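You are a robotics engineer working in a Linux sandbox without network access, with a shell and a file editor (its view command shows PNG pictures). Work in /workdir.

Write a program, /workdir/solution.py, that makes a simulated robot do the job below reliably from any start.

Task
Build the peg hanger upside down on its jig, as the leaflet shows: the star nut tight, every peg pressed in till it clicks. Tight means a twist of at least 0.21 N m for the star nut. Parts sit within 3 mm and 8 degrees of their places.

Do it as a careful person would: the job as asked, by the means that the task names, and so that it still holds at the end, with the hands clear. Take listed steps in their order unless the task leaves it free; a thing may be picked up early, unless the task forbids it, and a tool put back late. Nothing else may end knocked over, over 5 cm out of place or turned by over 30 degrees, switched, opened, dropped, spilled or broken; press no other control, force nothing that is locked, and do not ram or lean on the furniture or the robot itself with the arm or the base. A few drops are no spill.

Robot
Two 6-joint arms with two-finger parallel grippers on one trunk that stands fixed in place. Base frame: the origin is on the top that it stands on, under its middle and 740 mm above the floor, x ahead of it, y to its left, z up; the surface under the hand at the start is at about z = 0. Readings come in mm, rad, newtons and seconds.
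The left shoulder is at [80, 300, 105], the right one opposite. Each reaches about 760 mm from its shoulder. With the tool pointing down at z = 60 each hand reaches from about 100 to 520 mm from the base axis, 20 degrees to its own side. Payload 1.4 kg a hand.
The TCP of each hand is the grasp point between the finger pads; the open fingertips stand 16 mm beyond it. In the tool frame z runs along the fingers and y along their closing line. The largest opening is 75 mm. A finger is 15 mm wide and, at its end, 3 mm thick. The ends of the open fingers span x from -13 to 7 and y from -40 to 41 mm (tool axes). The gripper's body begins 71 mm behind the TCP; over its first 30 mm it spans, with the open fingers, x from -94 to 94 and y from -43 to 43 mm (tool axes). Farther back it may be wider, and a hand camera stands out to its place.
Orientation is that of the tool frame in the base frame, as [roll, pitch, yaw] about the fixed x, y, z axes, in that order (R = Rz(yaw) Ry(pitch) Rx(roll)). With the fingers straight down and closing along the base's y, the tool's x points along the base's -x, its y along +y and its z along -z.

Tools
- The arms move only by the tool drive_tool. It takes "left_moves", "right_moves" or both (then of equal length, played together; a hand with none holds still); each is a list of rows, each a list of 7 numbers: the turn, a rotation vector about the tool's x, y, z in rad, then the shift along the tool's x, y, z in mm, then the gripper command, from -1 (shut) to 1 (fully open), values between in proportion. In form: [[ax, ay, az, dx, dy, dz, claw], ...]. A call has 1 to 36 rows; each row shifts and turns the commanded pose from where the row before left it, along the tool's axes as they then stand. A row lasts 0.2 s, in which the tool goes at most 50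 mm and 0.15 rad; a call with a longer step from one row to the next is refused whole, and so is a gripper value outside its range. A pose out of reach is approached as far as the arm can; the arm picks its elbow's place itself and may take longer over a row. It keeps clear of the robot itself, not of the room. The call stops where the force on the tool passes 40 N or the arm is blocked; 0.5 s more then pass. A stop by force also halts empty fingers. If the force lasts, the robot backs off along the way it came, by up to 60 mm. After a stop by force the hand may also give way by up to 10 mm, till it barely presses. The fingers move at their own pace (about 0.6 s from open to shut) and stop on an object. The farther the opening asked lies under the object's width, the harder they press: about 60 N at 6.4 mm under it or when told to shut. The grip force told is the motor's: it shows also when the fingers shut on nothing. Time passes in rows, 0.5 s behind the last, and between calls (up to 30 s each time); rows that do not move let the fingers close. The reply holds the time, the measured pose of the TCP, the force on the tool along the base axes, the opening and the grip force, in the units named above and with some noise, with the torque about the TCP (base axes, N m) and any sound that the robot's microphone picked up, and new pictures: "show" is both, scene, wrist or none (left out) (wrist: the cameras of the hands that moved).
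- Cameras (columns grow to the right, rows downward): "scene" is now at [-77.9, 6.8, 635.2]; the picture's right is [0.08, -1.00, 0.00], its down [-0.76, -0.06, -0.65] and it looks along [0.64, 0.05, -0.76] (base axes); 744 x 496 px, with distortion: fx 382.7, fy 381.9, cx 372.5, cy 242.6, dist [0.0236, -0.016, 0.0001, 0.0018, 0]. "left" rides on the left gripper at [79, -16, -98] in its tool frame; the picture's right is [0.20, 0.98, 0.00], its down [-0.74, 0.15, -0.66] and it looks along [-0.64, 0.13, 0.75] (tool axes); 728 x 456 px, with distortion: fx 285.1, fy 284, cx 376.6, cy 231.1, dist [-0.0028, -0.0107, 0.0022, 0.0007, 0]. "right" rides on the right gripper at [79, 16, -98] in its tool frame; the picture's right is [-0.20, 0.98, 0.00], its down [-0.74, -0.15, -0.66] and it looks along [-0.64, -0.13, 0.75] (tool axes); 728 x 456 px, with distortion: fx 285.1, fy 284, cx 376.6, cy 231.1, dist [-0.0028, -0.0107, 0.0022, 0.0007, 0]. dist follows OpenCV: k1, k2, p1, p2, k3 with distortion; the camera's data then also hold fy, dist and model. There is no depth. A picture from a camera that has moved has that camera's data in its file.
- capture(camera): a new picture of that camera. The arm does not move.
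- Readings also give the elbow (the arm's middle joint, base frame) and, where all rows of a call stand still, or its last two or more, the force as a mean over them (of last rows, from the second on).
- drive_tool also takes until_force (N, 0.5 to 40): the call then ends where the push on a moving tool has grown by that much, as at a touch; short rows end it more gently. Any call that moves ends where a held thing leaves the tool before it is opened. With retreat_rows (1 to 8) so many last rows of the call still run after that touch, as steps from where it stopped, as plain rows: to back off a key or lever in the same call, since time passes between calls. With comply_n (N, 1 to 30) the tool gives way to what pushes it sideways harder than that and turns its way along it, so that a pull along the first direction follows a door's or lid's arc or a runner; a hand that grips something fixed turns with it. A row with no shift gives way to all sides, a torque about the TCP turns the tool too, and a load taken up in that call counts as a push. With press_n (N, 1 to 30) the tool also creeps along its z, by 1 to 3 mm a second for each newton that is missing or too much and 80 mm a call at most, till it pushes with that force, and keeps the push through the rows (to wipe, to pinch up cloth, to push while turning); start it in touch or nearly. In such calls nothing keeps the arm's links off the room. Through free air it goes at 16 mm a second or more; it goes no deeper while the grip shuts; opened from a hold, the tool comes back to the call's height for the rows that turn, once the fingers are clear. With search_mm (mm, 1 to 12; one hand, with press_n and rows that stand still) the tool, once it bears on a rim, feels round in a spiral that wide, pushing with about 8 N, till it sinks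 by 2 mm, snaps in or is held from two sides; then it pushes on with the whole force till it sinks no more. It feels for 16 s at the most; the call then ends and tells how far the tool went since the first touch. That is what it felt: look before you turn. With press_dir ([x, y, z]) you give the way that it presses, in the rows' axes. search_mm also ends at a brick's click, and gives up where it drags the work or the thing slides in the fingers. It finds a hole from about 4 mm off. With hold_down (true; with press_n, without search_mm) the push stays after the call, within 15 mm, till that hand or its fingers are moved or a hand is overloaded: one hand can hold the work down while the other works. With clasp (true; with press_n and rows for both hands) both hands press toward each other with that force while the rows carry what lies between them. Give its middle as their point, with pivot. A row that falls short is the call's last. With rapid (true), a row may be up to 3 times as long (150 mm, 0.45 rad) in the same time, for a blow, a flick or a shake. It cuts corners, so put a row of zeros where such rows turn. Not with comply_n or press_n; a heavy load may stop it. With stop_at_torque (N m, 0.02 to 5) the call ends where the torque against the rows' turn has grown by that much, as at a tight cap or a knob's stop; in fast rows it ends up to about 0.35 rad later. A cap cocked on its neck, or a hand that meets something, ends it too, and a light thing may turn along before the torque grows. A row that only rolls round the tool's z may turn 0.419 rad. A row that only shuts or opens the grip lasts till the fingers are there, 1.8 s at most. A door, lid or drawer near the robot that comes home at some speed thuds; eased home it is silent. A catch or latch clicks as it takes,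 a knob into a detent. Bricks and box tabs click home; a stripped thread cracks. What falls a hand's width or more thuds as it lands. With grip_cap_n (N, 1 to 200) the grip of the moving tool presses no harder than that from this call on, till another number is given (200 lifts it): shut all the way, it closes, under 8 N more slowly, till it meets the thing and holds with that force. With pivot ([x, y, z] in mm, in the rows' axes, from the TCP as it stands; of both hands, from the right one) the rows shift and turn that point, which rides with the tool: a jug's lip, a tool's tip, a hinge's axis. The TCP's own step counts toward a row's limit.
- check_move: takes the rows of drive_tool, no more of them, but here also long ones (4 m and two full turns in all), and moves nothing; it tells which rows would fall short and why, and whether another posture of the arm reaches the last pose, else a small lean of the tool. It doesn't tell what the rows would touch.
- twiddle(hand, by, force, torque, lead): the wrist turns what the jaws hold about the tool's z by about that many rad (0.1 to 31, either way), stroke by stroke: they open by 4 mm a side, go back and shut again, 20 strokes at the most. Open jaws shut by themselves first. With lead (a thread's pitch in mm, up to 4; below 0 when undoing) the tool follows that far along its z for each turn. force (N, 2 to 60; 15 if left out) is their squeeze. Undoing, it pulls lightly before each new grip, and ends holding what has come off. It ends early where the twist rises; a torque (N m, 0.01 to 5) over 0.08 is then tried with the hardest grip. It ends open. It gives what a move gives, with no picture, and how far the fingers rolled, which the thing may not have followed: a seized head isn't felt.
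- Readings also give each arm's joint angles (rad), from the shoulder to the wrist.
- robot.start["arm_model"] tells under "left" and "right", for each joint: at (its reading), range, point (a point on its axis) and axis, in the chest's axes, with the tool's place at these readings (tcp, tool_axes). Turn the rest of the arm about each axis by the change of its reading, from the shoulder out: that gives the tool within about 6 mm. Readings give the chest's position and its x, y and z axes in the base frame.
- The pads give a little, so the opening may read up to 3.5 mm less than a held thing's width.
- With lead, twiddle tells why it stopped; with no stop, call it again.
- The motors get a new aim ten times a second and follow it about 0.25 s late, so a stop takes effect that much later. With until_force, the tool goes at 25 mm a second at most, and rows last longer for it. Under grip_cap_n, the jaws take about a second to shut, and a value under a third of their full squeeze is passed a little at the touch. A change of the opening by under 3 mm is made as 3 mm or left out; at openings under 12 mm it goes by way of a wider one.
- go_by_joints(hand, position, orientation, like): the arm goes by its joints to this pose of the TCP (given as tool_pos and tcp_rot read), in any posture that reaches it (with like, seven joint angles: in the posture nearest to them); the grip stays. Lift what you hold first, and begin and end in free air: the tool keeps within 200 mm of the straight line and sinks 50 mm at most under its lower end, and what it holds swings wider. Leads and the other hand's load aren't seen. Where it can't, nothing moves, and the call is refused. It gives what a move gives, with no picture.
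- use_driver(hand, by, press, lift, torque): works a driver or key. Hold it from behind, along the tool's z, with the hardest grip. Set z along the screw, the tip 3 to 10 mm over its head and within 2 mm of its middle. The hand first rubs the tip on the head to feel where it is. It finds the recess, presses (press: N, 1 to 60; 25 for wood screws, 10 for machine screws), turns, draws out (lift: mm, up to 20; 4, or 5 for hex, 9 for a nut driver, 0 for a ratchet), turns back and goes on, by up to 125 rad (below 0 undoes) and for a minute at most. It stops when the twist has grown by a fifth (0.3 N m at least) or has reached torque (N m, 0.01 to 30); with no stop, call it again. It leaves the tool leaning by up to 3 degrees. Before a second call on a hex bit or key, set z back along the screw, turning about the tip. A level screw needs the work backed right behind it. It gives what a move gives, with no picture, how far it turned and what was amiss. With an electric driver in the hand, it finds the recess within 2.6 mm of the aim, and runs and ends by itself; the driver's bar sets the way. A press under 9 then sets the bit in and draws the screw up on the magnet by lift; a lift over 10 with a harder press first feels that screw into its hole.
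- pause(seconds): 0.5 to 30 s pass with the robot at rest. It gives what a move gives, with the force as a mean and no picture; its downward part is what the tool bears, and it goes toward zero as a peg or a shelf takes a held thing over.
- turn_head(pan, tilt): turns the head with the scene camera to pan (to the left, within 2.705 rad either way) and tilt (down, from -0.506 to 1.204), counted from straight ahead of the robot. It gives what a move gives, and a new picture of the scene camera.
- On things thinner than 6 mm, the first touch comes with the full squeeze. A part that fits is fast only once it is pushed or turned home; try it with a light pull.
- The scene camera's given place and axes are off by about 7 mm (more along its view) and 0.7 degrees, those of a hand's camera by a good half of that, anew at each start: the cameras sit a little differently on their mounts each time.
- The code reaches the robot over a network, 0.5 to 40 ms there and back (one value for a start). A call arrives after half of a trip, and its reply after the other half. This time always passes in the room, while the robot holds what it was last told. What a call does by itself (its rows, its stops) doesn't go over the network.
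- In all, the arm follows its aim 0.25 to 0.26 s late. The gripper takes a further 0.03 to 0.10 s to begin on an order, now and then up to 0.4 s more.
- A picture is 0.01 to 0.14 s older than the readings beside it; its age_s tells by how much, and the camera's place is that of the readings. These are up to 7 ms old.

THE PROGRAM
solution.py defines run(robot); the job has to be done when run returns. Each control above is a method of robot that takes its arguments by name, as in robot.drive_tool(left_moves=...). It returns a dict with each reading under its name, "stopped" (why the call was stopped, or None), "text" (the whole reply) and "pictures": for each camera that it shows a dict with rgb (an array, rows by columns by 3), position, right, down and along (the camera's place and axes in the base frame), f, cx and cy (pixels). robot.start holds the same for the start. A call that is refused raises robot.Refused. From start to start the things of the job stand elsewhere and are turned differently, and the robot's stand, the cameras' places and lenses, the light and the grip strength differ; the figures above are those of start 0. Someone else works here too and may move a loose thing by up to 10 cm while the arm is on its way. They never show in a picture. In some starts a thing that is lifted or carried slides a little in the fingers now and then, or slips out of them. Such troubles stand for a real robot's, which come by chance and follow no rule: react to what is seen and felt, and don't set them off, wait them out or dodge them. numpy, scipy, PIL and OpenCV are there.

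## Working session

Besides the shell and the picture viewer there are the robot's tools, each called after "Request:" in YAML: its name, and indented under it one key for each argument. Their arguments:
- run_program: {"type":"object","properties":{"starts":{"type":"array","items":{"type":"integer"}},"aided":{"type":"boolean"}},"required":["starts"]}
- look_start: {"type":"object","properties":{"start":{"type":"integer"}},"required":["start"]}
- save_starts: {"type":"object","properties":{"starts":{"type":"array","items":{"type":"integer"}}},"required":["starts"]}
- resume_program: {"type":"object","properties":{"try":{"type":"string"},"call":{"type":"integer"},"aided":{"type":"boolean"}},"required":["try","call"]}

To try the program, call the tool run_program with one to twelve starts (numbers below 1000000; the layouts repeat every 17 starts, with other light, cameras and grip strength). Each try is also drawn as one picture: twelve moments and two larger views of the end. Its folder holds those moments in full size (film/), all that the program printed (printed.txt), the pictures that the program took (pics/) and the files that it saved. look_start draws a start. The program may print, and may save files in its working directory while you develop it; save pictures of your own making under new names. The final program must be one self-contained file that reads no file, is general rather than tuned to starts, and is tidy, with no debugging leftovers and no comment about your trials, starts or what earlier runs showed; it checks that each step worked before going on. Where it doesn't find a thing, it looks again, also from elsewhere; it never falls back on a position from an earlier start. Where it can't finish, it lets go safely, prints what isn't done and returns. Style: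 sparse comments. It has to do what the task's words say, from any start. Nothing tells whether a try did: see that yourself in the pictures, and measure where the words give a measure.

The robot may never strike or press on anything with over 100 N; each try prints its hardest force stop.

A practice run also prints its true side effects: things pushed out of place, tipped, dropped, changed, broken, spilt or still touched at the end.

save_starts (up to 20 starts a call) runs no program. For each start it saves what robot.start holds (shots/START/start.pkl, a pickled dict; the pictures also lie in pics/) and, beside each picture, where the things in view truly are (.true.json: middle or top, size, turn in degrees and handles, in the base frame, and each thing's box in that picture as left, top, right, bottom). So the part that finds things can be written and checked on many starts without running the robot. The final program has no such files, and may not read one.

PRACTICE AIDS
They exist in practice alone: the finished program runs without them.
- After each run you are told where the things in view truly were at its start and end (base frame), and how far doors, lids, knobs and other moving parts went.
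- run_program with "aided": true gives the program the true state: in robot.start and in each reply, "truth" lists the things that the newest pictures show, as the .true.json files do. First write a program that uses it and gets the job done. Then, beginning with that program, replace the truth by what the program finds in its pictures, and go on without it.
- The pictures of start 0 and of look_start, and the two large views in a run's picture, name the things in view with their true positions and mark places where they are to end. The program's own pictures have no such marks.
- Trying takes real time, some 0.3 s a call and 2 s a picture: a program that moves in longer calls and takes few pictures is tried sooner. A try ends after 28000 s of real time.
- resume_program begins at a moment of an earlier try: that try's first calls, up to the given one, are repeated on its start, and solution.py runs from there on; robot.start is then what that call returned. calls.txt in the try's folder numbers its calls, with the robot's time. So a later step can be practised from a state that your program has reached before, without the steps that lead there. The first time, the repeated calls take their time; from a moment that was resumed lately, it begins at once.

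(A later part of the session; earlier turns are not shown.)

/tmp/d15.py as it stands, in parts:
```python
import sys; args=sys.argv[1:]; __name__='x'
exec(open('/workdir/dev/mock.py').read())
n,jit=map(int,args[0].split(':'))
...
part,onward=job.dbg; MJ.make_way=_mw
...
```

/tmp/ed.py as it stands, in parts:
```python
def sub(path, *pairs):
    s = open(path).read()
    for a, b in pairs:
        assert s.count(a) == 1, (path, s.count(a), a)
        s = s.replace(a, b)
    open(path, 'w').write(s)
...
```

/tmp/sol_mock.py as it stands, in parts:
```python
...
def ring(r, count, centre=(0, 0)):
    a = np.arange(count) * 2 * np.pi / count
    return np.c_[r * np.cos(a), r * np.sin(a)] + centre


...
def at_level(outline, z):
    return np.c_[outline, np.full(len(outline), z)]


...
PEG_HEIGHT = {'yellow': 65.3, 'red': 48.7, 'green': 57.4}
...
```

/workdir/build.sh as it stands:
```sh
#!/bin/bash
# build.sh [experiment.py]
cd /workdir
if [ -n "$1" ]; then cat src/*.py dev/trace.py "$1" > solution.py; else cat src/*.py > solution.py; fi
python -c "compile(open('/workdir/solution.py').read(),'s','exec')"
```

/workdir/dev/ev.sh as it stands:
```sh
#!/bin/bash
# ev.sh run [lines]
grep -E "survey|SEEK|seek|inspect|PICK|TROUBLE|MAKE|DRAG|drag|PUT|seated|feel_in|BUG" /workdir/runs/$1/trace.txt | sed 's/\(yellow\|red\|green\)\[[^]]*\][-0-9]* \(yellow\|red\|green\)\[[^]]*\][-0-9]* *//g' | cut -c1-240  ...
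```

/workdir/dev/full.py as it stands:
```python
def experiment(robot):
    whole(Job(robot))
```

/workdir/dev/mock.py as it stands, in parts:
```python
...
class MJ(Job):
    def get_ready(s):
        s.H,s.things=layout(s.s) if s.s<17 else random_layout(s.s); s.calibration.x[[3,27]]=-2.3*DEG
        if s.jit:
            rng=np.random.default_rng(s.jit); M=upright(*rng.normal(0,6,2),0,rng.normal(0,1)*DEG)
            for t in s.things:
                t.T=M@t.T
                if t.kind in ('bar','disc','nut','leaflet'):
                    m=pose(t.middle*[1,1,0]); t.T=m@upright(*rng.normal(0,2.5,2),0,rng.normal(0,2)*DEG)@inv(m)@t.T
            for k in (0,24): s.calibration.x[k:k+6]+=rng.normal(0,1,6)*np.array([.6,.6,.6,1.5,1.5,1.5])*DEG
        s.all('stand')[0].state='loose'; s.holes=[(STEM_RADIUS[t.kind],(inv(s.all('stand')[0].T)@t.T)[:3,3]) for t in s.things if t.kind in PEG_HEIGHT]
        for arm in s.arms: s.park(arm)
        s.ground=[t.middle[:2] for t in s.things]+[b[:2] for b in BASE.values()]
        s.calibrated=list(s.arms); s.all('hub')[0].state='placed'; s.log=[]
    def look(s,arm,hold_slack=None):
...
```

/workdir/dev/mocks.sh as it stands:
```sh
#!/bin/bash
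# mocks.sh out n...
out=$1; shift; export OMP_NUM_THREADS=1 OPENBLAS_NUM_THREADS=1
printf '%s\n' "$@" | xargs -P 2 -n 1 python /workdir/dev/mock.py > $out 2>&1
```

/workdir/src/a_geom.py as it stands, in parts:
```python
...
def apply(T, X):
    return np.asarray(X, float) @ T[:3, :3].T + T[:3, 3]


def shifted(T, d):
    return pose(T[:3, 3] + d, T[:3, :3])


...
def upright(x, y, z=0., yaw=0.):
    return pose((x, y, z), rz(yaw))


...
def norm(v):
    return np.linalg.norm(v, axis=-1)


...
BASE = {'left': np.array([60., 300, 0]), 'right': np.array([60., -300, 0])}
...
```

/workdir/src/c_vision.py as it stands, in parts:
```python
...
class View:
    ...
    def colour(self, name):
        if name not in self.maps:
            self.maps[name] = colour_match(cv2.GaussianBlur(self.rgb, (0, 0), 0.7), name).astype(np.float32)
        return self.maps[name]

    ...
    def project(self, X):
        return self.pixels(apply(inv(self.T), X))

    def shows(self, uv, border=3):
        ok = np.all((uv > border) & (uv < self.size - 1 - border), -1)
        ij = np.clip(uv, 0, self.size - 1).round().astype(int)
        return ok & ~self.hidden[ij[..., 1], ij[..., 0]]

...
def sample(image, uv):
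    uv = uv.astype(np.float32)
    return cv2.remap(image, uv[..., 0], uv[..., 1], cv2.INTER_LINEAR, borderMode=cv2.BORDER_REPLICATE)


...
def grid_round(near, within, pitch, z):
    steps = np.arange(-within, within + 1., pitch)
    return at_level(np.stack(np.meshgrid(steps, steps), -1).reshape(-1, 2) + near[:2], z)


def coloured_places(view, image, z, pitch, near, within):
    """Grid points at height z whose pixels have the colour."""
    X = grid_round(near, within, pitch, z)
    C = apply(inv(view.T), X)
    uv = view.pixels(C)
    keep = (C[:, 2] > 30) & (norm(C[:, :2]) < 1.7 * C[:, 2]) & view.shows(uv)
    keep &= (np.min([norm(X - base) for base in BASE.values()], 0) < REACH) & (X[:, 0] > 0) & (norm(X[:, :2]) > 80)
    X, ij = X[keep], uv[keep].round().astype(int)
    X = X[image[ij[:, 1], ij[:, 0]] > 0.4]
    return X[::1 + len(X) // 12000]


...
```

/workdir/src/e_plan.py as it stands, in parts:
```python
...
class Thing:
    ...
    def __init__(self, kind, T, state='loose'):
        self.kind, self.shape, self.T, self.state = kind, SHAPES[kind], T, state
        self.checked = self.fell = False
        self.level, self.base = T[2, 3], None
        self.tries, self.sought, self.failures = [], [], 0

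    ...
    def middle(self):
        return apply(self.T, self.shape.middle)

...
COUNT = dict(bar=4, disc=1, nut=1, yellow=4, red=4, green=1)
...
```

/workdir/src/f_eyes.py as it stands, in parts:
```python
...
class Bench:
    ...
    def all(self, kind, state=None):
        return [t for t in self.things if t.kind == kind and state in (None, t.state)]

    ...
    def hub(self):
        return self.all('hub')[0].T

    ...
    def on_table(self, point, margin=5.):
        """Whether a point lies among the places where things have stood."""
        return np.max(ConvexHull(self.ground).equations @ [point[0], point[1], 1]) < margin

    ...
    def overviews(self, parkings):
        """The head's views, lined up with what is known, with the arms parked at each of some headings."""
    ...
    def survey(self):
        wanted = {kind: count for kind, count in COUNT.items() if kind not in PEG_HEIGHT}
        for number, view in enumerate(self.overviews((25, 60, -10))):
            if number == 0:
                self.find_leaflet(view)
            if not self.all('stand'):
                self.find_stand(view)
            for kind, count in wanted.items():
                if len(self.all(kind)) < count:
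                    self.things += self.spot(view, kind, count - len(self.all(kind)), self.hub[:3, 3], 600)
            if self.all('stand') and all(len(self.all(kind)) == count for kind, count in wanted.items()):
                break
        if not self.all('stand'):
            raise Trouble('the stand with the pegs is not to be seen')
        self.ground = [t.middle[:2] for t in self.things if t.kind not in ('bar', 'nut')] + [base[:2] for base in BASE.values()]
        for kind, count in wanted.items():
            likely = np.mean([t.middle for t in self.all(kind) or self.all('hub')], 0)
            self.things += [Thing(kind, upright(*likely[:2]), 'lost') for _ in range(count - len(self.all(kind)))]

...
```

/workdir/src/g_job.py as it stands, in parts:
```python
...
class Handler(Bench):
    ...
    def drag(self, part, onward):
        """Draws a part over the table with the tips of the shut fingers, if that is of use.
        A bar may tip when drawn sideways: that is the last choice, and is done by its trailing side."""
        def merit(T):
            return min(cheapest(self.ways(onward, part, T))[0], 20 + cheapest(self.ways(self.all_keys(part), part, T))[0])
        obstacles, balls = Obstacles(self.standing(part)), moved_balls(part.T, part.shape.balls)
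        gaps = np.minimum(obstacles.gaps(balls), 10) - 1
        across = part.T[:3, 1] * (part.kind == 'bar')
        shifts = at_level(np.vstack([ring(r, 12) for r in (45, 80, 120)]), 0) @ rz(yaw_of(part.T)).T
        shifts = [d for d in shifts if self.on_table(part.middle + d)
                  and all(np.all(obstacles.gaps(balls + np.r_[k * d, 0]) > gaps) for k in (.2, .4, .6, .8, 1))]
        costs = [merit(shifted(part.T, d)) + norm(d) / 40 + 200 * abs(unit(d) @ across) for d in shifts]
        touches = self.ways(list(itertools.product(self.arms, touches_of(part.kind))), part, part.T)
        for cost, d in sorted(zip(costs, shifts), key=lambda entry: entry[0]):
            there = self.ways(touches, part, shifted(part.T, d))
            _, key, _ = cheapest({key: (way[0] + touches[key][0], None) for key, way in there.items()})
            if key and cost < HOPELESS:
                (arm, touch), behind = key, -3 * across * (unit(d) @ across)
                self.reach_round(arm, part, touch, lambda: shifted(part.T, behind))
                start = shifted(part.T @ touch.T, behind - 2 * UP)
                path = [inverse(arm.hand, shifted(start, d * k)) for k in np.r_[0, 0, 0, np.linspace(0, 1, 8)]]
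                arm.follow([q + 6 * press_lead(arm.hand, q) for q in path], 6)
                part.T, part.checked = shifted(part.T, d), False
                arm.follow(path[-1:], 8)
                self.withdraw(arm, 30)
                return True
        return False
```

View /tmp/s.png

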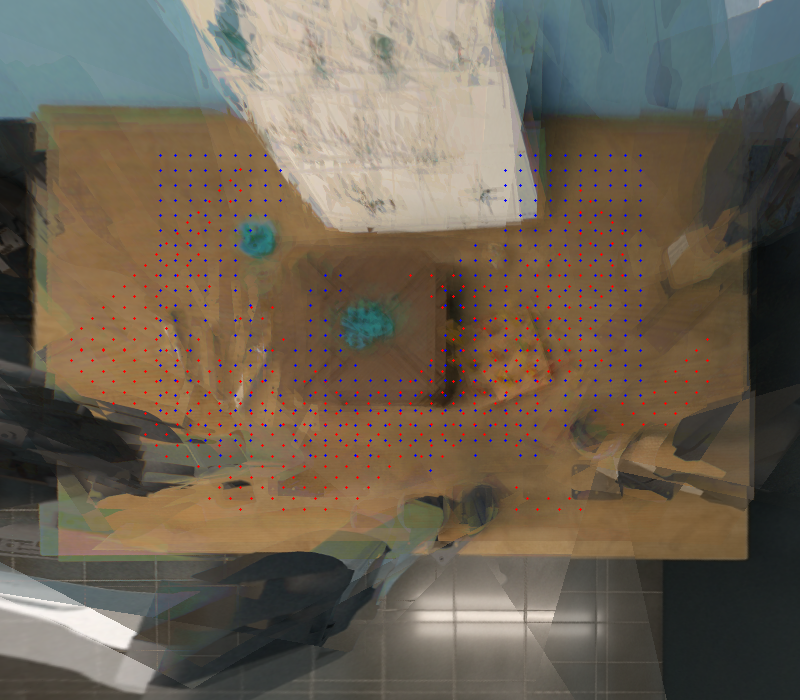

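```bash
cd /workdir && cat > /tmp/p.py <<'E'
import sys; sys.path.insert(0,'/tmp')
from ed import *
sub('src/c_vision.py',
('''def coloured_places(view, image, z, pitch, near, within):''',
'''def bare_table(view, near, within):
    """Places (x, y) round which the view shows nothing but the table's top."""
    places = grid_round(near, within, 30, 0)
    uv = view.project(places[:, None] + at_level(np.vstack([ring(45, 6), ring(90, 12)]), 0))
    bare = np.all(view.shows(uv) & (sample(view.colour('wood'), uv) > .95), 1)
    return list(places[bare & (norm(places - near) < within), :2])


def coloured_places(view, image, z, pitch, near, within):'''))
sub('src/f_eyes.py',
('''among the places where things have stood."""''','''among the places where the table has been seen, or things have stood."""'''),
('''        wanted = {kind: count for kind, count in COUNT.items() if kind not in PEG_HEIGHT}
        for number, view in enumerate(self.overviews((25, 60, -10))):
''','''        wanted = {kind: count for kind, count in COUNT.items() if kind not in PEG_HEIGHT}
        ground = [base[:2] for base in BASE.values()]
        for number, view in enumerate(self.overviews((25, 60, -10))):
            ground += bare_table(view, self.hub[:3, 3], 420)
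'''),
('''        self.ground = [t.middle[:2] for t in self.things if t.kind not in ('bar', 'nut')] + [base[:2] for base in BASE.values()]
''','''        self.ground = ground + [t.middle[:2] for t in self.things if t.kind not in ('bar', 'nut')]
'''))
sub('src/e_plan.py',
('''self.tries, self.sought, self.failures = [], [], 0''','''self.tries, self.sought, self.dragged_from, self.failures = [], [], [], 0'''))
sub('src/g_job.py',
('''        shifts = [d for d in shifts if self.on_table(part.middle + d)
''','''        shifts = [d for d in shifts if self.on_table(part.middle + d) and all(norm(part.middle + d - X) > 25 for X in part.dragged_from)
'''),
('''                part.T, part.checked = shifted(part.T, d), False
''','''                part.dragged_from.append(part.middle)
                part.T, part.checked = shifted(part.T, d), False
'''))
sub('dev/mock.py',("        s.calibrated=list(s.arms);","""        F=s.hub@upright(0,0,0,-np.pi/4); G=grid_round(np.zeros(3),420,30,0); G=G[(norm(G)<420)&(G[:,0]>-230)&(G[:,0]<330)]
        if not os.environ.get('NARROW'): s.ground+=list(apply(F,G)[:,:2])
        s.calibrated=list(s.arms);"""))
E
python /tmp/p.py; grep -n "def apply" -A3 src/a_geom.py; (NARROW=1 OMP_NUM_THREADS=1 python dev/mock.py 15:315 | cut -c1-300 &  OMP_NUM_THREADS=1 python dev/mock.py 15:315 | cut -c1-300; wait); python /tmp/d15.py 301:301 | cut -c1-600
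```

```text
47:def apply(T, X):
48-    return np.asarray(X, float) @ T[:3, :3].T + T[:3, 3]
49-
50-
15 315 ok [332.  92.]  bL15 bL45 bL20 bL45 PUT[357. 331.   0.]t0 bL-10 dL45 nR30 [L25 120] yL25 yL15 yR50 yR25 rR20 rL25 rL15 rR20 gL30 askew 0.01 calls 567 rows 2377 looks 122 cpu 43
15 315 ok [332.  92.]  bL15 bL45 bL20 DRAGTrue[ 34. -30.] DRAGTrue[-60.  53.] DRAGTrue[ 90. -79.] DRAGTrue[ 34. -30.] DRAGTrue[ 34. -30.] DRAGTrue[ 34. -30.] DRAGTrue[-26.  76.] bL0 dL45 nR30 [L25 120] yL25 yL15 yR50 yR25 rR20 rL25 rL15 rL20 gL30 askew -0.02 calls 631 rows 2790 looks 137 cpu 80
['bL20', 'bL20', 'bL10', 'bL25', 'dL20', 'nR25', '[L25 120]', 'yL35', 'yR15', 'yR35'] yellow [ 155.56 -318.07   15.  ] -85.76318362946282
onward 72 ['l [-3.  0. 31.] lean20 h0', 'l [-3.  0. 42.] lean20 h0', 'l [-3.  0. 31.] lean25 h0', 'l [-3.  0. 42.] lean25 h0', 'l [-4.  0. 31.] lean30 h0', 'l [-4.  0. 41.] lean30 h0', 'l [-4.  0. 30.] lean35 h0', 'l [-4.  0. 41.] lean35 h0', 'l [-5.  0. 30.] lean40 h0', 'l [-5.  0. 41.] lean40 h0', 'l [-5.  0. 30.] lean45 h0', 'l [-5.  0. 40.] lean45 h0', 'l [-5.  0. 29.] lean50 h0', 'l [-5.  0. 40.] lean50 h0', 'l [-8.  0. 34.] lean35 h0', 'l [-9.  0. 33.] lean45 h0', 'l [-9.  0. 32.] lean50 h0', 'l [ 3. -0. 31.] lean20 h180', 'l [ 3. -0. 42.] lean20 h180', 'l [ 3. -0. 31.] lean25 h180', 'l 
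ways 0 []
rests 154
1000.0 None None
```

View /tmp/s.png

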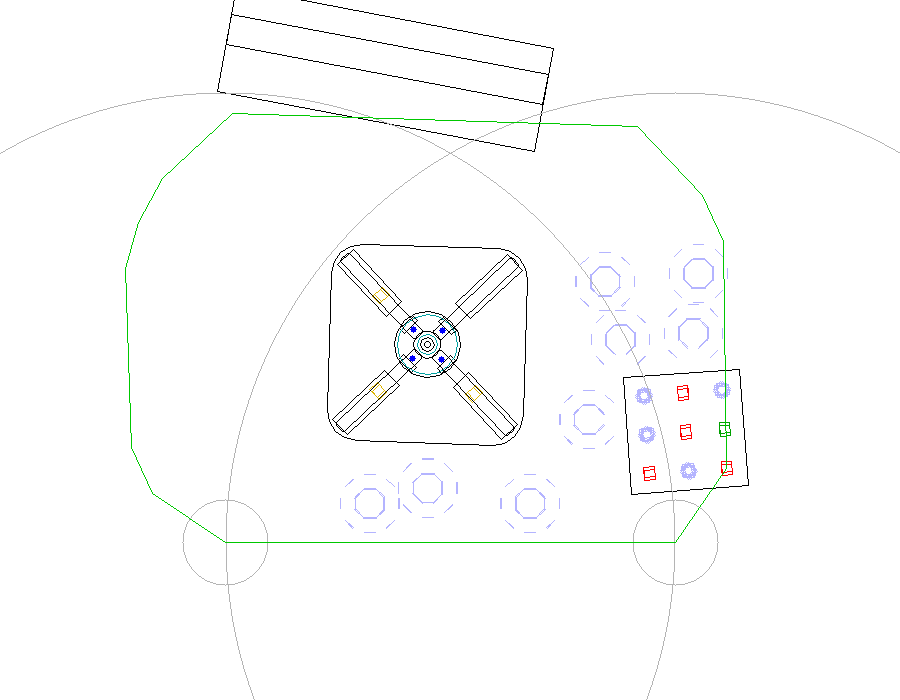

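```bash
cd /workdir && ./build.sh && dev/mocks.sh /tmp/out3 $(for j in 1 2 3 4 5 6 7; do for n in 3 5 15 16; do echo $n:$((j*100+n)); done; done) $(for n in 0 8 10 11 12 7; do echo $n:$((500+n)) $n:$((600+n)); done) $(seq 340 359); grep -c " ok " /tmp/out3; grep -E "FAIL|\{|Error|DRAG|t0 b" /tmp/out3 | sed 's/ n[LR].* askew/ /' | cut -c1-230
```

```text
Still running in the background as job /tmp/bash_jobs.1000/6c430841a804 (pid 6899).
```

```bash
J=/tmp/bash_jobs.1000/6c430841a804; for i in $(seq 57); do [ -f $J/rc ] && break; sleep 10; done; wc -l /tmp/out3; cat $J/stdout
```

```text
60 /tmp/out3
60
3 103 ok [ 320. -250.]  bR10 bR15 bR35 DRAGTrue[-120.    3.] bR0 dR15  -0.01 calls 555 rows 2276 looks 120 cpu 39
5 105 ok [320. -50.]  bR20 bL15 bL25 bL-20 PUT[215. 274.   0.]t0 bL35 dL25  -0.00 calls 566 rows 2351 looks 122 cpu 43
16 116 ok [402. 163.]  bL-20 bL15 bL45 bL45 PUT[270. 375.   0.]t0 bL-10 DRAGTrue[-60.  53.] dL45  0.02 calls 575 rows 2329 looks 125 cpu 37
15 115 ok [332.  92.]  bL20 bL45 bL20 bL30 PUT[270. 375.   0.]t0 bL-10 dL45  -0.01 calls 565 rows 2359 looks 122 cpu 41
3 203 ok [ 320. -250.]  bR15 bR10 bR40 DRAGTrue[-120.   -3.] bR0 dR20  0.00 calls 559 rows 2327 looks 120 cpu 37
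5 205 ok [320. -50.]  bR15 bL15 bL25 bL-10 PUT[215. 274.   0.]t0 bL35 dL25  -0.00 calls 564 rows 2338 looks 122 cpu 42
15 215 ok [332.  92.]  bL15 bL45 bL15 bL45 PUT[357. 331.   0.]t0 bL-10 dL45  -0.02 calls 569 rows 2422 looks 122 cpu 41
16 216 ok [402. 163.]  bL-20 bL15 bL45 bL45 PUT[270. 375.   0.]t0 bL-10 DRAGTrue[-34.  29.] dL45  0.01 calls 574 rows 2347 looks 125 cpu 37
3 303 ok [ 320. -250.]  bR10 bR10 bR30 DRAGTrue[-120.    3.] bR0 dR20  -0.00 calls 555 rows 2339 looks 120 cpu 39
5 305 ok [320. -50.]  bL15 bR15 bL30 bL5 PUT[132.  91.   0.]t0 bR10 dL25  0.01 calls 566 rows 2376 looks 122 cpu 47
15 315 ok [332.  92.]  bL15 bL45 bL20 bL45 PUT[357. 331.   0.]t0 bL-10 dL45  0.01 calls 567 rows 2377 looks 122 cpu 40
16 316 ok [402. 163.]  bL-20 bL15 bL45 bL45 PUT[270. 375.   0.]t0 bL-10 DRAGTrue[-55.  58.] dL45  -0.00 calls 574 rows 2328 looks 125 cpu 41
3 403 ok [ 320. -250.]  bR15 bR15 bR45 DRAGTrue[-120.   -4.] bR0 dR20  -0.01 calls 556 rows 2269 looks 120 cpu 38
5 405 ok [320. -50.]  bR15 bL15 bL25 bL-20 PUT[112. 169.   0.]t0 bR10 dL25  -0.01 calls 568 rows 2400 looks 122 cpu 46
15 415 ok [332.  92.]  bL15 bL45 bL15 bL30 PUT[270. 375.   0.]t0 bL-10 dL45  0.01 calls 567 rows 2395 looks 122 cpu 46
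16 416 ok [402. 163.]  bL-20 bL20 bL45 bL45 PUT[270. 375.   0.]t0 bL-10 DRAGTrue[-59.  54.] dL45  -0.00 calls 574 rows 2316 looks 125 cpu 40
3 503 ok [ 320. -250.]  bR10 bR10 bR30 DRAGTrue[-107.   54.] bR-20 dR15  -0.00 calls 555 rows 2265 looks 120 cpu 38
5 505 ok [320. -50.]  bR15 bL15 bL30 bL5 PUT[156. 151.   0.]t0 bR5 dL25  -0.02 calls 565 rows 2404 looks 122 cpu 52
15 515 ok [332.  92.]  bL15 bL45 bL15 bL30 PUT[270. 375.   0.]t0 bL-10 dL45  0.02 calls 569 rows 2446 looks 122 cpu 48
16 516 ok [402. 163.]  bL-20 bL20 bL45 bL45 PUT[270. 375.   0.]t0 bL-10 DRAGTrue[-57.  56.] dL45  0.00 calls 578 rows 2365 looks 127 cpu 39
3 603 ok [ 320. -250.]  bR10 bR10 bR35 DRAGTrue[-120.    0.] bR0 dR15  -0.01 calls 556 rows 2267 looks 120 cpu 45
5 605 ok [320. -50.]  bR15 bL15 bL30 bL5 PUT[156. 151.   0.]t0 bR5 dL25  0.02 calls 566 rows 2394 looks 122 cpu 57
15 615 ok [332.  92.]  bL15 bL40 bL15 bL45 PUT[357. 331.   0.]t0 bL-10 dL45  0.00 calls 565 rows 2347 looks 122 cpu 46
16 616 ok [402. 163.]  bL0 bL45 bL-30 PUT[197. 428.   0.]t0 bL15 bL45 PUT[270. 375.   0.]t0 bL20 DRAGTrue[-57.  56.] dL45  0.02 calls 598 rows 2503 looks 132 cpu 50
3 703 ok [ 320. -250.]  bR10 bR15 bR35 DRAGTrue[-107.   54.] bR-20 dR15  0.02 calls 556 rows 2313 looks 120 cpu 40
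5 705 ok [320. -50.]  bR15 bL15 bL30 bL5 PUT[156. 151.   0.]t0 bR5 dL25  -0.02 calls 566 rows 2400 looks 122 cpu 55
16 716 ok [402. 163.]  bL-20 bL15 bL45 bL45 PUT[270. 375.   0.]t0 bL-10 DRAGTrue[-79.  12.] dL45  -0.01 calls 576 rows 2373 looks 126 cpu 44
343 343 ok [320.  50.]  bL10 bL10 bL15 bL-15 PUT[215. 274.   0.]t0 bL10 dL20  -0.01 calls 570 rows 2392 looks 124 cpu 44
350 350 ok [320. -50.]  bL25 bL40 bL15 bL5 PUT[113. 136.   0.]t0 bR15 dL25  0.02 calls 567 rows 2320 looks 123 cpu 51
351 351 ok [320. 150.]  bL10 bL10 bL15 bL30 PUT[270. 375.   0.]t0 bL5 dL20  -0.01 calls 569 rows 2376 looks 123 cpu 44
357 357 ok [ 320. -150.]  bR15 bL45 bL20 bL-30 PUT[156. 151.   0.]t0 bR5 dR30  -0.02 calls 568 rows 2462 looks 124 cpu 45
359 359 ok [320. -50.]  bL30 bL15 bL40 bL-15 PUT[112.  45.   0.]t0 bR20 dL25  -0.01 calls 568 rows 2396 looks 122 cpu 46
```

```bash
cd /workdir && ./build.sh dev/full.py && df -h /workdir | tail -1
```

```text
/dev/vda        252G  8.8G   73G  11% /
```

Request:
run_program:
  starts: [241,243,247,248,249,250,251,252,253,254]

```text
start 241: the program ran to its end; ended at 1081 s after 953 calls; force stops 0; side effects: none; picture: runs/048_start241/film.png
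truly, at the start (base frame, mm): hanger arm middle [319.0, -109.0, 9.0], turned 2.0 degrees; hanger arm middle [334.0, 24.0, 9.0], turned -1.0 degrees; hanger arm middle [334.0, 79.0, 9.0], turned 178.0 degrees; hanger arm middle [308.0, 180.0, 9.0], turned 0.0 degrees; lock disc middle [460.0, -62.0, 9.0], turned -110.0 degrees; large yellow peg middle [253.0, -540.0, 43.0], turned -80.0 degrees; small red peg middle [243.0, -489.0, 34.0], turned -80.0 degrees; large yellow peg middle [295.0, -479.0, 43.0], turned -80.0 degrees; small red peg middle [262.0, -591.0, 34.0], turned -80.0 degrees; large yellow peg middle [346.0, -470.0, 43.0], turned -80.0 degrees; small red peg middle [304.0, -530.0, 34.0], turned -80.0 degrees; large yellow peg middle [364.0, -572.0, 43.0], turned -80.0 degrees; small red peg middle [355.0, -521.0, 34.0], turned -80.0 degrees; star nut middle [491.0, -453.0, 17.0], turned -107.0 degrees; green peg middle [313.0, -582.0, 39.0], turned -80.0 degrees; peg stand middle [304.0, -530.0, 8.0], turned -80.0 degrees
truly, at the end (base frame, mm): hanger arm middle [257.0, -312.0, 102.0], turned -134.0 degrees; hanger arm middle [383.0, -313.0, 102.0], turned -45.0 degrees; hanger arm middle [258.0, -185.0, 102.0], turned 134.0 degrees; hanger arm middle [384.0, -188.0, 102.0], turned 45.0 degrees; lock disc middle [321.0, -250.0, 116.0], turned -137.0 degrees; large yellow peg middle [384.0, -187.0, 139.0], turned 45.0 degrees; small red peg middle [216.0, -141.0, 131.0], turned -46.0 degrees; large yellow peg middle [258.0, -185.0, 139.0], turned -46.0 degrees; small red peg middle [427.0, -145.0, 131.0], turned 45.0 degrees; large yellow peg middle [257.0, -313.0, 139.0], turned -134.0 degrees; small red peg middle [215.0, -356.0, 130.0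], turned -134.0 degrees; large yellow peg middle [383.0, -314.0, 139.0], turned -45.0 degrees; small red peg middle [426.0, -356.0, 131.0], turned -45.0 degrees; star nut middle [320.0, -250.0, 141.0], turned -113.0 degrees; green peg middle [320.0, -249.0, 182.0], turned -47.0 degrees; hanger hub middle [320.0, -250.0, 72.0], turned -46.0 degrees
Trying again: the hanger arm is not where it was
The peg hanger is built.

start 243: the program ran to its end; ended at 1157 s after 1010 calls; force stops 0; side effects: none; picture: runs/048_start243/film.png
truly, at the start (base frame, mm): hanger arm middle [208.0, 150.0, 9.0], turned 3.0 degrees; hanger arm middle [216.0, 213.0, 9.0], turned -3.0 degrees; hanger arm middle [319.0, 277.0, 9.0], turned 174.0 degrees; hanger arm middle [338.0, 383.0, 9.0], turned 0.0 degrees; lock disc middle [454.0, 196.0, 9.0], turned -90.0 degrees; large yellow peg middle [250.0, -336.0, 43.0], turned -72.0 degrees; small red peg middle [234.0, -286.0, 34.0], turned -72.0 degrees; large yellow peg middle [284.0, -271.0, 43.0], turned -72.0 degrees; small red peg middle [265.0, -385.0, 34.0], turned -72.0 degrees; large yellow peg middle [333.0, -255.0, 43.0], turned -72.0 degrees; small red peg middle [299.0, -320.0, 34.0], turned -72.0 degrees; large yellow peg middle [365.0, -354.0, 43.0], turned -72.0 degrees; small red peg middle [349.0, -305.0, 34.0], turned -72.0 degrees; star nut middle [459.0, -256.0, 17.0], turned -108.0 degrees; green peg middle [315.0, -370.0, 39.0], turned -72.0 degrees; peg stand middle [299.0, -320.0, 8.0], turned -72.0 degrees
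truly, at the end (base frame, mm): hanger arm middle [256.0, -112.0, 102.0], turned -136.0 degrees; hanger arm middle [383.0, 13.0, 102.0], turned 45.0 degrees; hanger arm middle [257.0, 14.0, 102.0], turned 134.0 degrees; hanger arm middle [383.0, -113.0, 102.0], turned -45.0 degrees; lock disc middle [319.0, -50.0, 116.0], turned -124.0 degrees; large yellow peg middle [255.0, -112.0, 139.0], turned 44.0 degrees; small red peg middle [212.0, -154.0, 131.0], turned 45.0 degrees; large yellow peg middle [257.0, 15.0, 139.0], turned -46.0 degrees; small red peg middle [426.0, 56.0, 131.0], turned 45.0 degrees; large yellow peg middle [383.0, -114.0, 139.0], turned -44.0 degrees; small red peg middle [426.0, -156.0, 131.0], turned -44.0 degrees; large yellow peg middle [383.0, 13.0, 139.0], turned 46.0 degrees; small red peg middle [215.0, 58.0, 131.0], turned -45.0 degrees; star nut middle [319.0, -50.0, 141.0], turned -132.0 degrees; green peg middle [320.0, -50.0, 182.0], turned -45.0 degrees; peg stand middle [296.0, -322.0, 8.0], turned -73.0 degrees
Trying again: the hanger arm is not where it was
The peg hanger is built.

start 247: the program ran to its end; ended at 1005 s after 877 calls; force stops 0; side effects: none; picture: runs/048_start247/film.png
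truly, at the start (base frame, mm): hanger arm middle [322.0, 336.0, 9.0], turned -12.0 degrees; hanger arm middle [352.0, 430.0, 9.0], turned -15.0 degrees; hanger arm middle [253.0, 484.0, 9.0], turned 177.0 degrees; hanger arm middle [302.0, 554.0, 9.0], turned -8.0 degrees; lock disc middle [501.0, 410.0, 9.0], turned -89.0 degrees; large yellow peg middle [179.0, -103.0, 43.0], turned -123.0 degrees; small red peg middle [207.0, -59.0, 34.0], turned -123.0 degrees; large yellow peg middle [251.0, -88.0, 43.0], turned -123.0 degrees; small red peg middle [151.0, -147.0, 34.0], turned -123.0 degrees; large yellow peg middle [295.0, -116.0, 43.0], turned -123.0 degrees; small red peg middle [223.0, -131.0, 34.0], turned -123.0 degrees; large yellow peg middle [238.0, -203.0, 43.0], turned -123.0 degrees; small red peg middle [266.0, -160.0, 34.0], turned -123.0 degrees; star nut middle [445.0, -40.0, 17.0], turned -128.0 degrees; green peg middle [195.0, -175.0, 39.0], turned -123.0 degrees; peg stand middle [223.0, -131.0, 8.0], turned -123.0 degrees
truly, at the end (base frame, mm): hanger arm middle [384.0, 213.0, 102.0], turned 45.0 degrees; hanger arm middle [383.0, 87.0, 102.0], turned -46.0 degrees; hanger arm middle [260.0, 214.0, 102.0], turned 134.0 degrees; hanger arm middle [258.0, 88.0, 102.0], turned -135.0 degrees; lock disc middle [321.0, 151.0, 116.0], turned -97.0 degrees; large yellow peg middle [259.0, 214.0, 139.0], turned -44.0 degrees; small red peg middle [428.0, 256.0, 131.0], turned -135.0 degrees; large yellow peg middle [385.0, 213.0, 139.0], turned -135.0 degrees; small red peg middle [217.0, 257.0, 131.0], turned -46.0 degrees; large yellow peg middle [257.0, 87.0, 139.0], turned -135.0 degrees; small red peg middle [426.0, 43.0, 131.0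], turned -45.0 degrees; large yellow peg middle [384.0, 86.0, 139.0], turned -45.0 degrees; small red peg middle [215.0, 45.0, 131.0], turned -135.0 degrees; star nut middle [321.0, 150.0, 141.0], turned 166.0 degrees; green peg middle [321.0, 150.0, 182.0], turned -136.0 degrees; hanger hub middle [321.0, 150.0, 72.0], turned -46.0 degrees
The peg hanger is built.

start 248: the program ran to its end; ended at 1061 s after 936 calls; force stops 0; side effects: none; picture: runs/048_start248/film.png
truly, at the start (base frame, mm): hanger arm middle [290.0, 259.0, 9.0], turned 4.0 degrees; hanger arm middle [289.0, 316.0, 9.0], turned -10.0 degrees; hanger arm middle [310.0, 393.0, 9.0], turned 174.0 degrees; hanger arm middle [374.0, 459.0, 9.0], turned 15.0 degrees; lock disc middle [484.0, 345.0, 9.0], turned -86.0 degrees; large yellow peg middle [196.0, -252.0, 43.0], turned -112.0 degrees; small red peg middle [215.0, -204.0, 34.0], turned -112.0 degrees; large yellow peg middle [264.0, -223.0, 43.0], turned -112.0 degrees; small red peg middle [177.0, -300.0, 34.0], turned -112.0 degrees; large yellow peg middle [312.0, -242.0, 43.0], turned -112.0 degrees; small red peg middle [245.0, -271.0, 34.0], turned -112.0 degrees; large yellow peg middle [274.0, -339.0, 43.0], turned -112.0 degrees; small red peg middle [293.0, -290.0, 34.0], turned -112.0 degrees; star nut middle [442.0, -178.0, 17.0], turned -112.0 degrees; green peg middle [226.0, -319.0, 39.0], turned -112.0 degrees; peg stand middle [245.0, -271.0, 8.0], turned -112.0 degrees
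truly, at the end (base frame, mm): hanger arm middle [383.0, 112.0, 102.0], turned 44.0 degrees; hanger arm middle [256.0, -13.0, 102.0], turned -135.0 degrees; hanger arm middle [257.0, 114.0, 102.0], turned 135.0 degrees; hanger arm middle [382.0, -13.0, 102.0], turned -45.0 degrees; lock disc middle [319.0, 50.0, 116.0], turned -127.0 degrees; large yellow peg middle [383.0, -14.0, 139.0], turned -44.0 degrees; small red peg middle [427.0, 154.0, 131.0], turned -135.0 degrees; large yellow peg middle [255.0, -14.0, 139.0], turned -134.0 degrees; small red peg middle [213.0, -56.0, 130.0], turned -135.0 degrees; large yellow peg middle [384.0, 112.0, 139.0], turned -136.0 degrees; small red peg middle [426.0, -56.0, 131.0], turned -44.0 degrees; large yellow peg middle [257.0, 114.0, 139.0], turned -45.0 degrees; small red peg middle [214.0, 157.0, 130.0], turned -44.0 degrees; star nut middle [320.0, 50.0, 141.0], turned -121.0 degrees; green peg middle [320.0, 50.0, 182.0], turned -46.0 degrees; peg stand middle [245.0, -271.0, 8.0], turned -112.0 degrees
Trying again: the hanger arm is not where it was
The peg hanger is built.

start 249: the program ran to its end; ended at 1204 s after 1052 calls; force stops 0; side effects: none; picture: runs/048_start249/film.png
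truly, at the start (base frame, mm): hanger arm middle [326.0, 223.0, 9.0], turned -9.0 degrees; hanger arm middle [306.0, 289.0, 9.0], turned -11.0 degrees; hanger arm middle [215.0, 372.0, 9.0], turned -156.0 degrees; hanger arm middle [427.0, 439.0, 9.0], turned -14.0 degrees; lock disc middle [476.0, 241.0, 9.0], turned -97.0 degrees; large yellow peg middle [188.0, -249.0, 43.0], turned -127.0 degrees; small red peg middle [220.0, -208.0, 34.0], turned -127.0 degrees; large yellow peg middle [261.0, -239.0, 43.0], turned -127.0 degrees; small red peg middle [157.0, -291.0, 34.0], turned -127.0 degrees; large yellow peg middle [303.0, -271.0, 43.0], turned -127.0 degrees; small red peg middle [230.0, -281.0, 34.0], turned -127.0 degrees; large yellow peg middle [240.0, -354.0, 43.0], turned -127.0 degrees; small red peg middle [271.0, -312.0, 34.0], turned -127.0 degrees; star nut middle [442.0, -276.0, 17.0], turned -97.0 degrees; green peg middle [199.0, -322.0, 39.0], turned -127.0 degrees; peg stand middle [230.0, -281.0, 8.0], turned -127.0 degrees
truly, at the end (base frame, mm): hanger arm middle [381.0, -13.0, 102.0], turned -45.0 degrees; hanger arm middle [256.0, -12.0, 102.0], turned -135.0 degrees; hanger arm middle [258.0, 114.0, 102.0], turned 135.0 degrees; hanger arm middle [384.0, 112.0, 102.0], turned 44.0 degrees; lock disc middle [320.0, 51.0, 116.0], turned -131.0 degrees; large yellow peg middle [384.0, 112.0, 139.0], turned -136.0 degrees; small red peg middle [428.0, 154.0, 130.0], turned -136.0 degrees; large yellow peg middle [382.0, -14.0, 139.0], turned -46.0 degrees; small red peg middle [214.0, 157.0, 131.0], turned -45.0 degrees; large yellow peg middle [257.0, 115.0, 139.0], turned -45.0 degrees; small red peg middle [424.0, -56.0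, 131.0], turned -46.0 degrees; large yellow peg middle [256.0, -13.0, 139.0], turned -136.0 degrees; small red peg middle [213.0, -56.0, 131.0], turned -136.0 degrees; star nut middle [320.0, 50.0, 141.0], turned -78.0 degrees; green peg middle [320.0, 51.0, 182.0], turned -137.0 degrees; peg stand middle [229.0, -280.0, 8.0], turned -128.0 degrees
The peg hanger is built.

start 250: the program ran to its end; ended at 1036 s after 936 calls; force stops 0; side effects: none; picture: runs/048_start250/film.png
truly, at the start (base frame, mm): hanger arm middle [207.0, 128.0, 9.0], turned -27.0 degrees; hanger arm middle [333.0, 216.0, 9.0], turned 1.0 degrees; hanger arm middle [396.0, 273.0, 9.0], turned -175.0 degrees; hanger arm middle [427.0, 346.0, 9.0], turned 30.0 degrees; lock disc middle [492.0, 129.0, 9.0], turned -98.0 degrees; large yellow peg middle [271.0, -283.0, 43.0], turned -92.0 degrees; small red peg middle [273.0, -231.0, 34.0], turned -92.0 degrees; large yellow peg middle [325.0, -232.0, 43.0], turned -92.0 degrees; small red peg middle [270.0, -335.0, 34.0], turned -92.0 degrees; large yellow peg middle [377.0, -234.0, 43.0], turned -92.0 degrees; small red peg middle [323.0, -284.0, 34.0], turned -92.0 degrees; large yellow peg middle [374.0, -338.0, 43.0], turned -92.0 degrees; small red peg middle [375.0, -286.0, 34.0], turned -92.0 degrees; star nut middle [516.0, -292.0, 17.0], turned -53.0 degrees; green peg middle [322.0, -336.0, 39.0], turned -92.0 degrees; peg stand middle [323.0, -284.0, 8.0], turned -92.0 degrees
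truly, at the end (base frame, mm): hanger arm middle [383.0, 14.0, 102.0], turned 46.0 degrees; hanger arm middle [258.0, -112.0, 102.0], turned -135.0 degrees; hanger arm middle [257.0, 13.0, 102.0], turned 136.0 degrees; hanger arm middle [384.0, -112.0, 102.0], turned -44.0 degrees; lock disc middle [321.0, -49.0, 116.0], turned -150.0 degrees; large yellow peg middle [257.0, -113.0, 139.0], turned -134.0 degrees; small red peg middle [425.0, 58.0, 130.0], turned -134.0 degrees; large yellow peg middle [384.0, 15.0, 139.0], turned -135.0 degrees; small red peg middle [215.0, -156.0, 131.0], turned 46.0 degrees; large yellow peg middle [257.0, 14.0, 139.0], turned -45.0 degrees; small red peg middle [428.0, -154.0, 131.0], turned -44.0 degrees; large yellow peg middle [384.0, -112.0, 139.0], turned -44.0 degrees; small red peg middle [214.0, 56.0, 131.0], turned -44.0 degrees; star nut middle [320.0, -49.0, 141.0], turned -55.0 degrees; green peg middle [320.0, -49.0, 182.0], turned -45.0 degrees; peg stand middle [324.0, -286.0, 8.0], turned -93.0 degrees
The peg hanger is built.

start 251: the program ran to its end; ended at 1028 s after 910 calls; force stops 1, the hardest at 40 N; side effects: none; picture: runs/048_start251/film.png
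truly, at the start (base frame, mm): hanger arm middle [237.0, 224.0, 9.0], turned 25.0 degrees; hanger arm middle [325.0, 297.0, 9.0], turned -4.0 degrees; hanger arm middle [291.0, 360.0, 9.0], turned -164.0 degrees; hanger arm middle [417.0, 458.0, 9.0], turned -16.0 degrees; lock disc middle [475.0, 279.0, 9.0], turned -59.0 degrees; large yellow peg middle [265.0, -278.0, 43.0], turned -114.0 degrees; small red peg middle [286.0, -230.0, 34.0], turned -114.0 degrees; large yellow peg middle [333.0, -251.0, 43.0], turned -114.0 degrees; small red peg middle [244.0, -325.0, 34.0], turned -114.0 degrees; large yellow peg middle [381.0, -272.0, 43.0], turned -114.0 degrees; small red peg middle [312.0, -299.0, 34.0], turned -114.0 degrees; large yellow peg middle [339.0, -367.0, 43.0], turned -114.0 degrees; small red peg middle [360.0, -320.0, 34.0], turned -114.0 degrees; star nut middle [485.0, -187.0, 17.0], turned -66.0 degrees; green peg middle [292.0, -346.0, 39.0], turned -114.0 degrees; peg stand middle [312.0, -299.0, 8.0], turned -114.0 degrees
truly, at the end (base frame, mm): hanger arm middle [258.0, -13.0, 102.0], turned -134.0 degrees; hanger arm middle [383.0, -12.0, 102.0], turned -44.0 degrees; hanger arm middle [256.0, 113.0, 102.0], turned 136.0 degrees; hanger arm middle [383.0, 113.0, 102.0], turned 45.0 degrees; lock disc middle [320.0, 51.0, 116.0], turned -114.0 degrees; large yellow peg middle [257.0, -14.0, 139.0], turned -135.0 degrees; small red peg middle [425.0, 156.0, 131.0], turned -135.0 degrees; large yellow peg middle [384.0, -13.0, 139.0], turned -44.0 degrees; small red peg middle [215.0, -57.0, 131.0], turned -135.0 degrees; large yellow peg middle [383.0, 114.0, 139.0], turned -136.0 degrees; small red peg middle [427.0, -55.0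, 130.0], turned -44.0 degrees; large yellow peg middle [256.0, 114.0, 139.0], turned -44.0 degrees; small red peg middle [212.0, 155.0, 130.0], turned -44.0 degrees; star nut middle [320.0, 50.0, 141.0], turned -56.0 degrees; green peg middle [320.0, 51.0, 182.0], turned -46.0 degrees; peg stand middle [311.0, -299.0, 8.0], turned -114.0 degrees
The peg hanger is built.

start 252: the program ran to its end; ended at 1072 s after 932 calls; force stops 0; side effects: none; picture: runs/048_start252/film.png
truly, at the start (base frame, mm): hanger arm middle [298.0, 239.0, 9.0], turned -30.0 degrees; hanger arm middle [279.0, 327.0, 9.0], turned 7.0 degrees; hanger arm middle [306.0, 401.0, 9.0], turned -178.0 degrees; hanger arm middle [376.0, 467.0, 9.0], turned 15.0 degrees; lock disc middle [483.0, 237.0, 9.0], turned -74.0 degrees; large yellow peg middle [164.0, -148.0, 43.0], turned -98.0 degrees; small red peg middle [171.0, -97.0, 34.0], turned -98.0 degrees; large yellow peg middle [223.0, -104.0, 43.0], turned -98.0 degrees; small red peg middle [157.0, -200.0, 34.0], turned -98.0 degrees; large yellow peg middle [274.0, -110.0, 43.0], turned -98.0 degrees; small red peg middle [216.0, -155.0, 34.0], turned -98.0 degrees; large yellow peg middle [260.0, -213.0, 43.0], turned -98.0 degrees; small red peg middle [267.0, -162.0, 34.0], turned -98.0 degrees; star nut middle [492.0, -91.0, 17.0], turned -82.0 degrees; green peg middle [209.0, -207.0, 39.0], turned -98.0 degrees; peg stand middle [216.0, -155.0, 8.0], turned -98.0 degrees
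truly, at the end (base frame, mm): hanger arm middle [384.0, 112.0, 102.0], turned 45.0 degrees; hanger arm middle [257.0, -13.0, 102.0], turned -135.0 degrees; hanger arm middle [259.0, 114.0, 102.0], turned 134.0 degrees; hanger arm middle [383.0, -14.0, 102.0], turned -45.0 degrees; lock disc middle [320.0, 50.0, 116.0], turned -102.0 degrees; large yellow peg middle [385.0, 112.0, 139.0], turned -135.0 degrees; small red peg middle [216.0, 157.0, 131.0], turned -46.0 degrees; large yellow peg middle [258.0, 114.0, 139.0], turned -46.0 degrees; small red peg middle [425.0, -58.0, 130.0], turned -45.0 degrees; large yellow peg middle [256.0, -13.0, 139.0], turned -135.0 degrees; small red peg middle [427.0, 154.0, 131.0], turned -135.0 degrees; large yellow peg middle [383.0, -15.0, 139.0], turned -44.0 degrees; small red peg middle [214.0, -56.0, 131.0], turned -135.0 degrees; star nut middle [320.0, 50.0, 141.0], turned -134.0 degrees; green peg middle [320.0, 50.0, 182.0], turned -46.0 degrees; peg stand middle [216.0, -155.0, 8.0], turned -98.0 degrees
Trying again: the hanger arm is not where it was
The peg hanger is built.

start 253: the program ran to its end; ended at 1142 s after 1023 calls; force stops 1, the hardest at 40 N; side effects: none; picture: runs/048_start253/film.png
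truly, at the start (base frame, mm): hanger arm middle [523.0, 191.0, 9.0], turned -44.0 degrees; hanger arm middle [377.0, 271.0, 9.0], turned -39.0 degrees; hanger arm middle [636.0, 281.0, 9.0], turned 136.0 degrees; hanger arm middle [563.0, 241.0, 9.0], turned -39.0 degrees; lock disc middle [674.0, 125.0, 9.0], turned -131.0 degrees; large yellow peg middle [125.0, -61.0, 43.0], turned -102.0 degrees; small red peg middle [136.0, -10.0, 34.0], turned -102.0 degrees; large yellow peg middle [187.0, -20.0, 43.0], turned -102.0 degrees; small red peg middle [115.0, -112.0, 34.0], turned -102.0 degrees; large yellow peg middle [238.0, -31.0, 43.0], turned -102.0 degrees; small red peg middle [176.0, -71.0, 34.0], turned -102.0 degrees; large yellow peg middle [217.0, -133.0, 43.0], turned -102.0 degrees; small red peg middle [227.0, -82.0, 34.0], turned -102.0 degrees; star nut middle [257.0, -214.0, 17.0], turned -144.0 degrees; green peg middle [166.0, -122.0, 39.0], turned -102.0 degrees; hanger hub middle [332.0, 92.0, 72.0], turned -90.0 degrees
truly, at the end (base frame, mm): hanger arm middle [422.0, 92.0, 102.0], turned 0.0 degrees; hanger arm middle [333.0, 181.0, 102.0], turned 90.0 degrees; hanger arm middle [244.0, 91.0, 102.0], turned -179.0 degrees; hanger arm middle [334.0, 3.0, 102.0], turned -89.0 degrees; lock disc middle [333.0, 93.0, 116.0], turned -174.0 degrees; large yellow peg middle [423.0, 92.0, 139.0], turned 1.0 degrees; small red peg middle [336.0, -58.0, 130.0], turned -89.0 degrees; large yellow peg middle [333.0, 182.0, 139.0], turned -90.0 degrees; small red peg middle [483.0, 92.0, 131.0], turned 0.0 degrees; large yellow peg middle [334.0, 2.0, 139.0], turned -90.0 degrees; small red peg middle [333.0, 242.0, 131.0], turned -90.0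 degrees; large yellow peg middle [243.0, 91.0, 139.0], turned 1.0 degrees; small red peg middle [183.0, 91.0, 131.0], turned -179.0 degrees; star nut middle [333.0, 92.0, 141.0], turned 160.0 degrees; green peg middle [334.0, 91.0, 182.0], turned -91.0 degrees; hanger hub middle [333.0, 92.0, 72.0], turned -90.0 degrees
The peg hanger is built.

start 254: the program ran to its end; ended at 1199 s after 1049 calls; force stops 0; side effects: none; picture: runs/048_start254/film.png
truly, at the start (base frame, mm): hanger arm middle [481.0, 301.0, 9.0], turned -68.0 degrees; hanger arm middle [542.0, 402.0, 9.0], turned -70.0 degrees; hanger arm middle [618.0, 433.0, 9.0], turned 140.0 degrees; hanger arm middle [687.0, 460.0, 9.0], turned -32.0 degrees; lock disc middle [739.0, 201.0, 9.0], turned -132.0 degrees; large yellow peg middle [186.0, 49.0, 43.0], turned -115.0 degrees; small red peg middle [208.0, 96.0, 34.0], turned -115.0 degrees; large yellow peg middle [255.0, 74.0, 43.0], turned -115.0 degrees; small red peg middle [164.0, 2.0, 34.0], turned -115.0 degrees; large yellow peg middle [302.0, 52.0, 43.0], turned -115.0 degrees; small red peg middle [233.0, 27.0, 34.0], turned -115.0 degrees; large yellow peg middle [258.0, -42.0, 43.0], turned -115.0 degrees; small red peg middle [280.0, 5.0, 34.0], turned -115.0 degrees; star nut middle [379.0, -105.0, 17.0], turned -131.0 degrees; green peg middle [211.0, -20.0, 39.0], turned -115.0 degrees; leaflet middle [579.0, -139.0, 133.0], turned -132.0 degrees
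truly, at the end (base frame, mm): hanger arm middle [404.0, 74.0, 102.0], turned -89.0 degrees; hanger arm middle [492.0, 163.0, 102.0], turned 0.0 degrees; hanger arm middle [314.0, 163.0, 102.0], turned -180.0 degrees; hanger arm middle [404.0, 252.0, 102.0], turned 90.0 degrees; lock disc middle [403.0, 164.0, 116.0], turned -135.0 degrees; large yellow peg middle [404.0, 253.0, 139.0], turned -90.0 degrees; small red peg middle [404.0, 13.0, 131.0], turned -89.0 degrees; large yellow peg middle [493.0, 163.0, 139.0], turned 0.0 degrees; small red peg middle [553.0, 163.0, 131.0], turned 2.0 degrees; large yellow peg middle [313.0, 163.0, 139.0], turned 0.0 degrees; small red peg middle [404.0, 313.0, 131.0], turned -90.0 degrees; large yellow peg middle [404.0, 73.0, 139.0], turned -89.0 degrees; small red peg middle [253.0, 163.0, 131.0], turned -180.0 degrees; star nut middle [403.0, 163.0, 141.0], turned -122.0 degrees; green peg middle [403.0, 163.0, 182.0], turned -91.0 degrees; hanger hub middle [403.0, 163.0, 72.0], turned -91.0 degrees
The peg hanger is built.
```

```bash
cd /workdir; for s in 241 243 248 252; do echo "== $s"; dev/ev.sh 048_start$s 200 | grep -B1 -A4 "not where" | cut -c1-130; done; for s in 251 253; do echo "== $s"; grep -E "drive_tool [^N]" -B1 -A2 runs/048_start$s/trace.txt | cut -c1-200; done; for r in runs/048_*; do echo -n "$r "; grep "stroke True" $r/trace.txt | cut -c1-80 | tr '\n' ' '; echo -n " snaps "; grep -c "PRESS True" $r/trace.txt; done
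```

```text
== 241
[61] PICK right bar[245, 179, 0]1 lean 35 w 16 at [31.7  0.0 18.6] heading 0 real 112
[66] TROUBLE the hanger arm is not where it was
[66] SEEK bar[238, 181, 0]1 
[73]    . inspect True bar[198, 142, 0]-1
[73] seek ends None bar[198, 142, 0]-1
[73] PICK right bar[198, 142, 0]-1 lean 10 w 16 at [34.0  0.0 18.5] heading 0 real 132
== 243
[24] PICK right bar[157, 145, 0]2 lean 15 w 16 at [33.5  0.0 18.8] heading 0 real 47
[30] TROUBLE the hanger arm is not where it was
[30] SEEK bar[157, 145, 0]2 
[37]    . inspect True bar[80, 138, 0]3
[37] seek ends None bar[80, 138, 0]3
[37] PICK right bar[80, 138, 0]3 lean 15 w 16 at [38.5 -0.0 18.8] heading 180 real 71
== 248
[115] PICK left bar[327, 436, 0]14 lean 20 w 16 at [33.0  0.0 18.9] heading 0 real 166
[120] TROUBLE the hanger arm is not where it was
[120] SEEK bar[328, 436, 0]14 
[126]    . inspect True bar[391, 418, 0]14
[126] seek ends None bar[391, 418, 0]14
[126] PICK left bar[391, 418, 0]14 lean 40 w 16 at [31.4  0.0 18.3] heading 0 real 180
== 252
[58] PICK left bar[237, 274, 0]-29 lean 15 w 16 at [33.5  0.0 18.8] heading 0 real 103
[63] TROUBLE the hanger arm is not where it was
[63] SEEK bar[235, 273, 0]-29 
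[69]    . inspect True bar[169, 304, 0]-29
[69] seek ends None bar[169, 304, 0]-29
[69] PICK left bar[207, 321, 0]8 lean 5 w 16 at [46.5  0.0 18.0] heading 0 real 118
== 251
[772]    . dab off [-0.12, -0.02, -1.69] F [0.2 0.7 2.3]
[778]     drive_tool stopped in row 1 (right hand): the force on the tool passed its limit at 40 N (the readings are from after the stop); the commanded pose is now the measured one ['heard: snap', 's
[779]     drive_tool None ['stops so far: 1, the hardest at 40 N']
[780]     drive_tool None ['stops so far: 1, the hardest at 40 N']
== 253
[933]    . dab off [0.56, 0.42, -1.61] F [2.4 1.6 4.2]
[940]     drive_tool stopped in row 1 (right hand): the force on the tool passed its limit at 40 N (the readings are from after the stop); the commanded pose is now the measured one ['heard: snap', 's
[941]     drive_tool None ['stops so far: 1, the hardest at 40 N']
[942]     drive_tool None ['stops so far: 1, the hardest at 40 N']
runs/048_start241 [495]    . stroke True h 0.5 twist 0.53 push 0.8  snaps 9
runs/048_start243 [548]    . stroke True h 0.2 twist 0.59 push 0.8  snaps 9
runs/048_start247 [415]    . stroke True h 0.2 twist 0.6 push 0.8  snaps 9
runs/048_start248 [459]    . stroke True h 0.2 twist 0.63 push 0.8  snaps 9
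runs/048_start249 [441]    . stroke True h 0.3 twist 0.57 push 0.8  snaps 9
runs/048_start250 [466]    . stroke True h 0.4 twist 0.64 push 0.8  snaps 9
runs/048_start251 [426]    . stroke True h 0.2 twist 0.57 push 0.8  snaps 9
runs/048_start252 [477]    . stroke True h 0.0 twist 0.64 push 0.8  snaps 9
runs/048_start253 [487]    . stroke True h 0.4 twist 0.6 push 0.8  snaps 9
runs/048_start254 [542]    . stroke True h 0.2 twist 0.56 push 0.8  snaps 9
```

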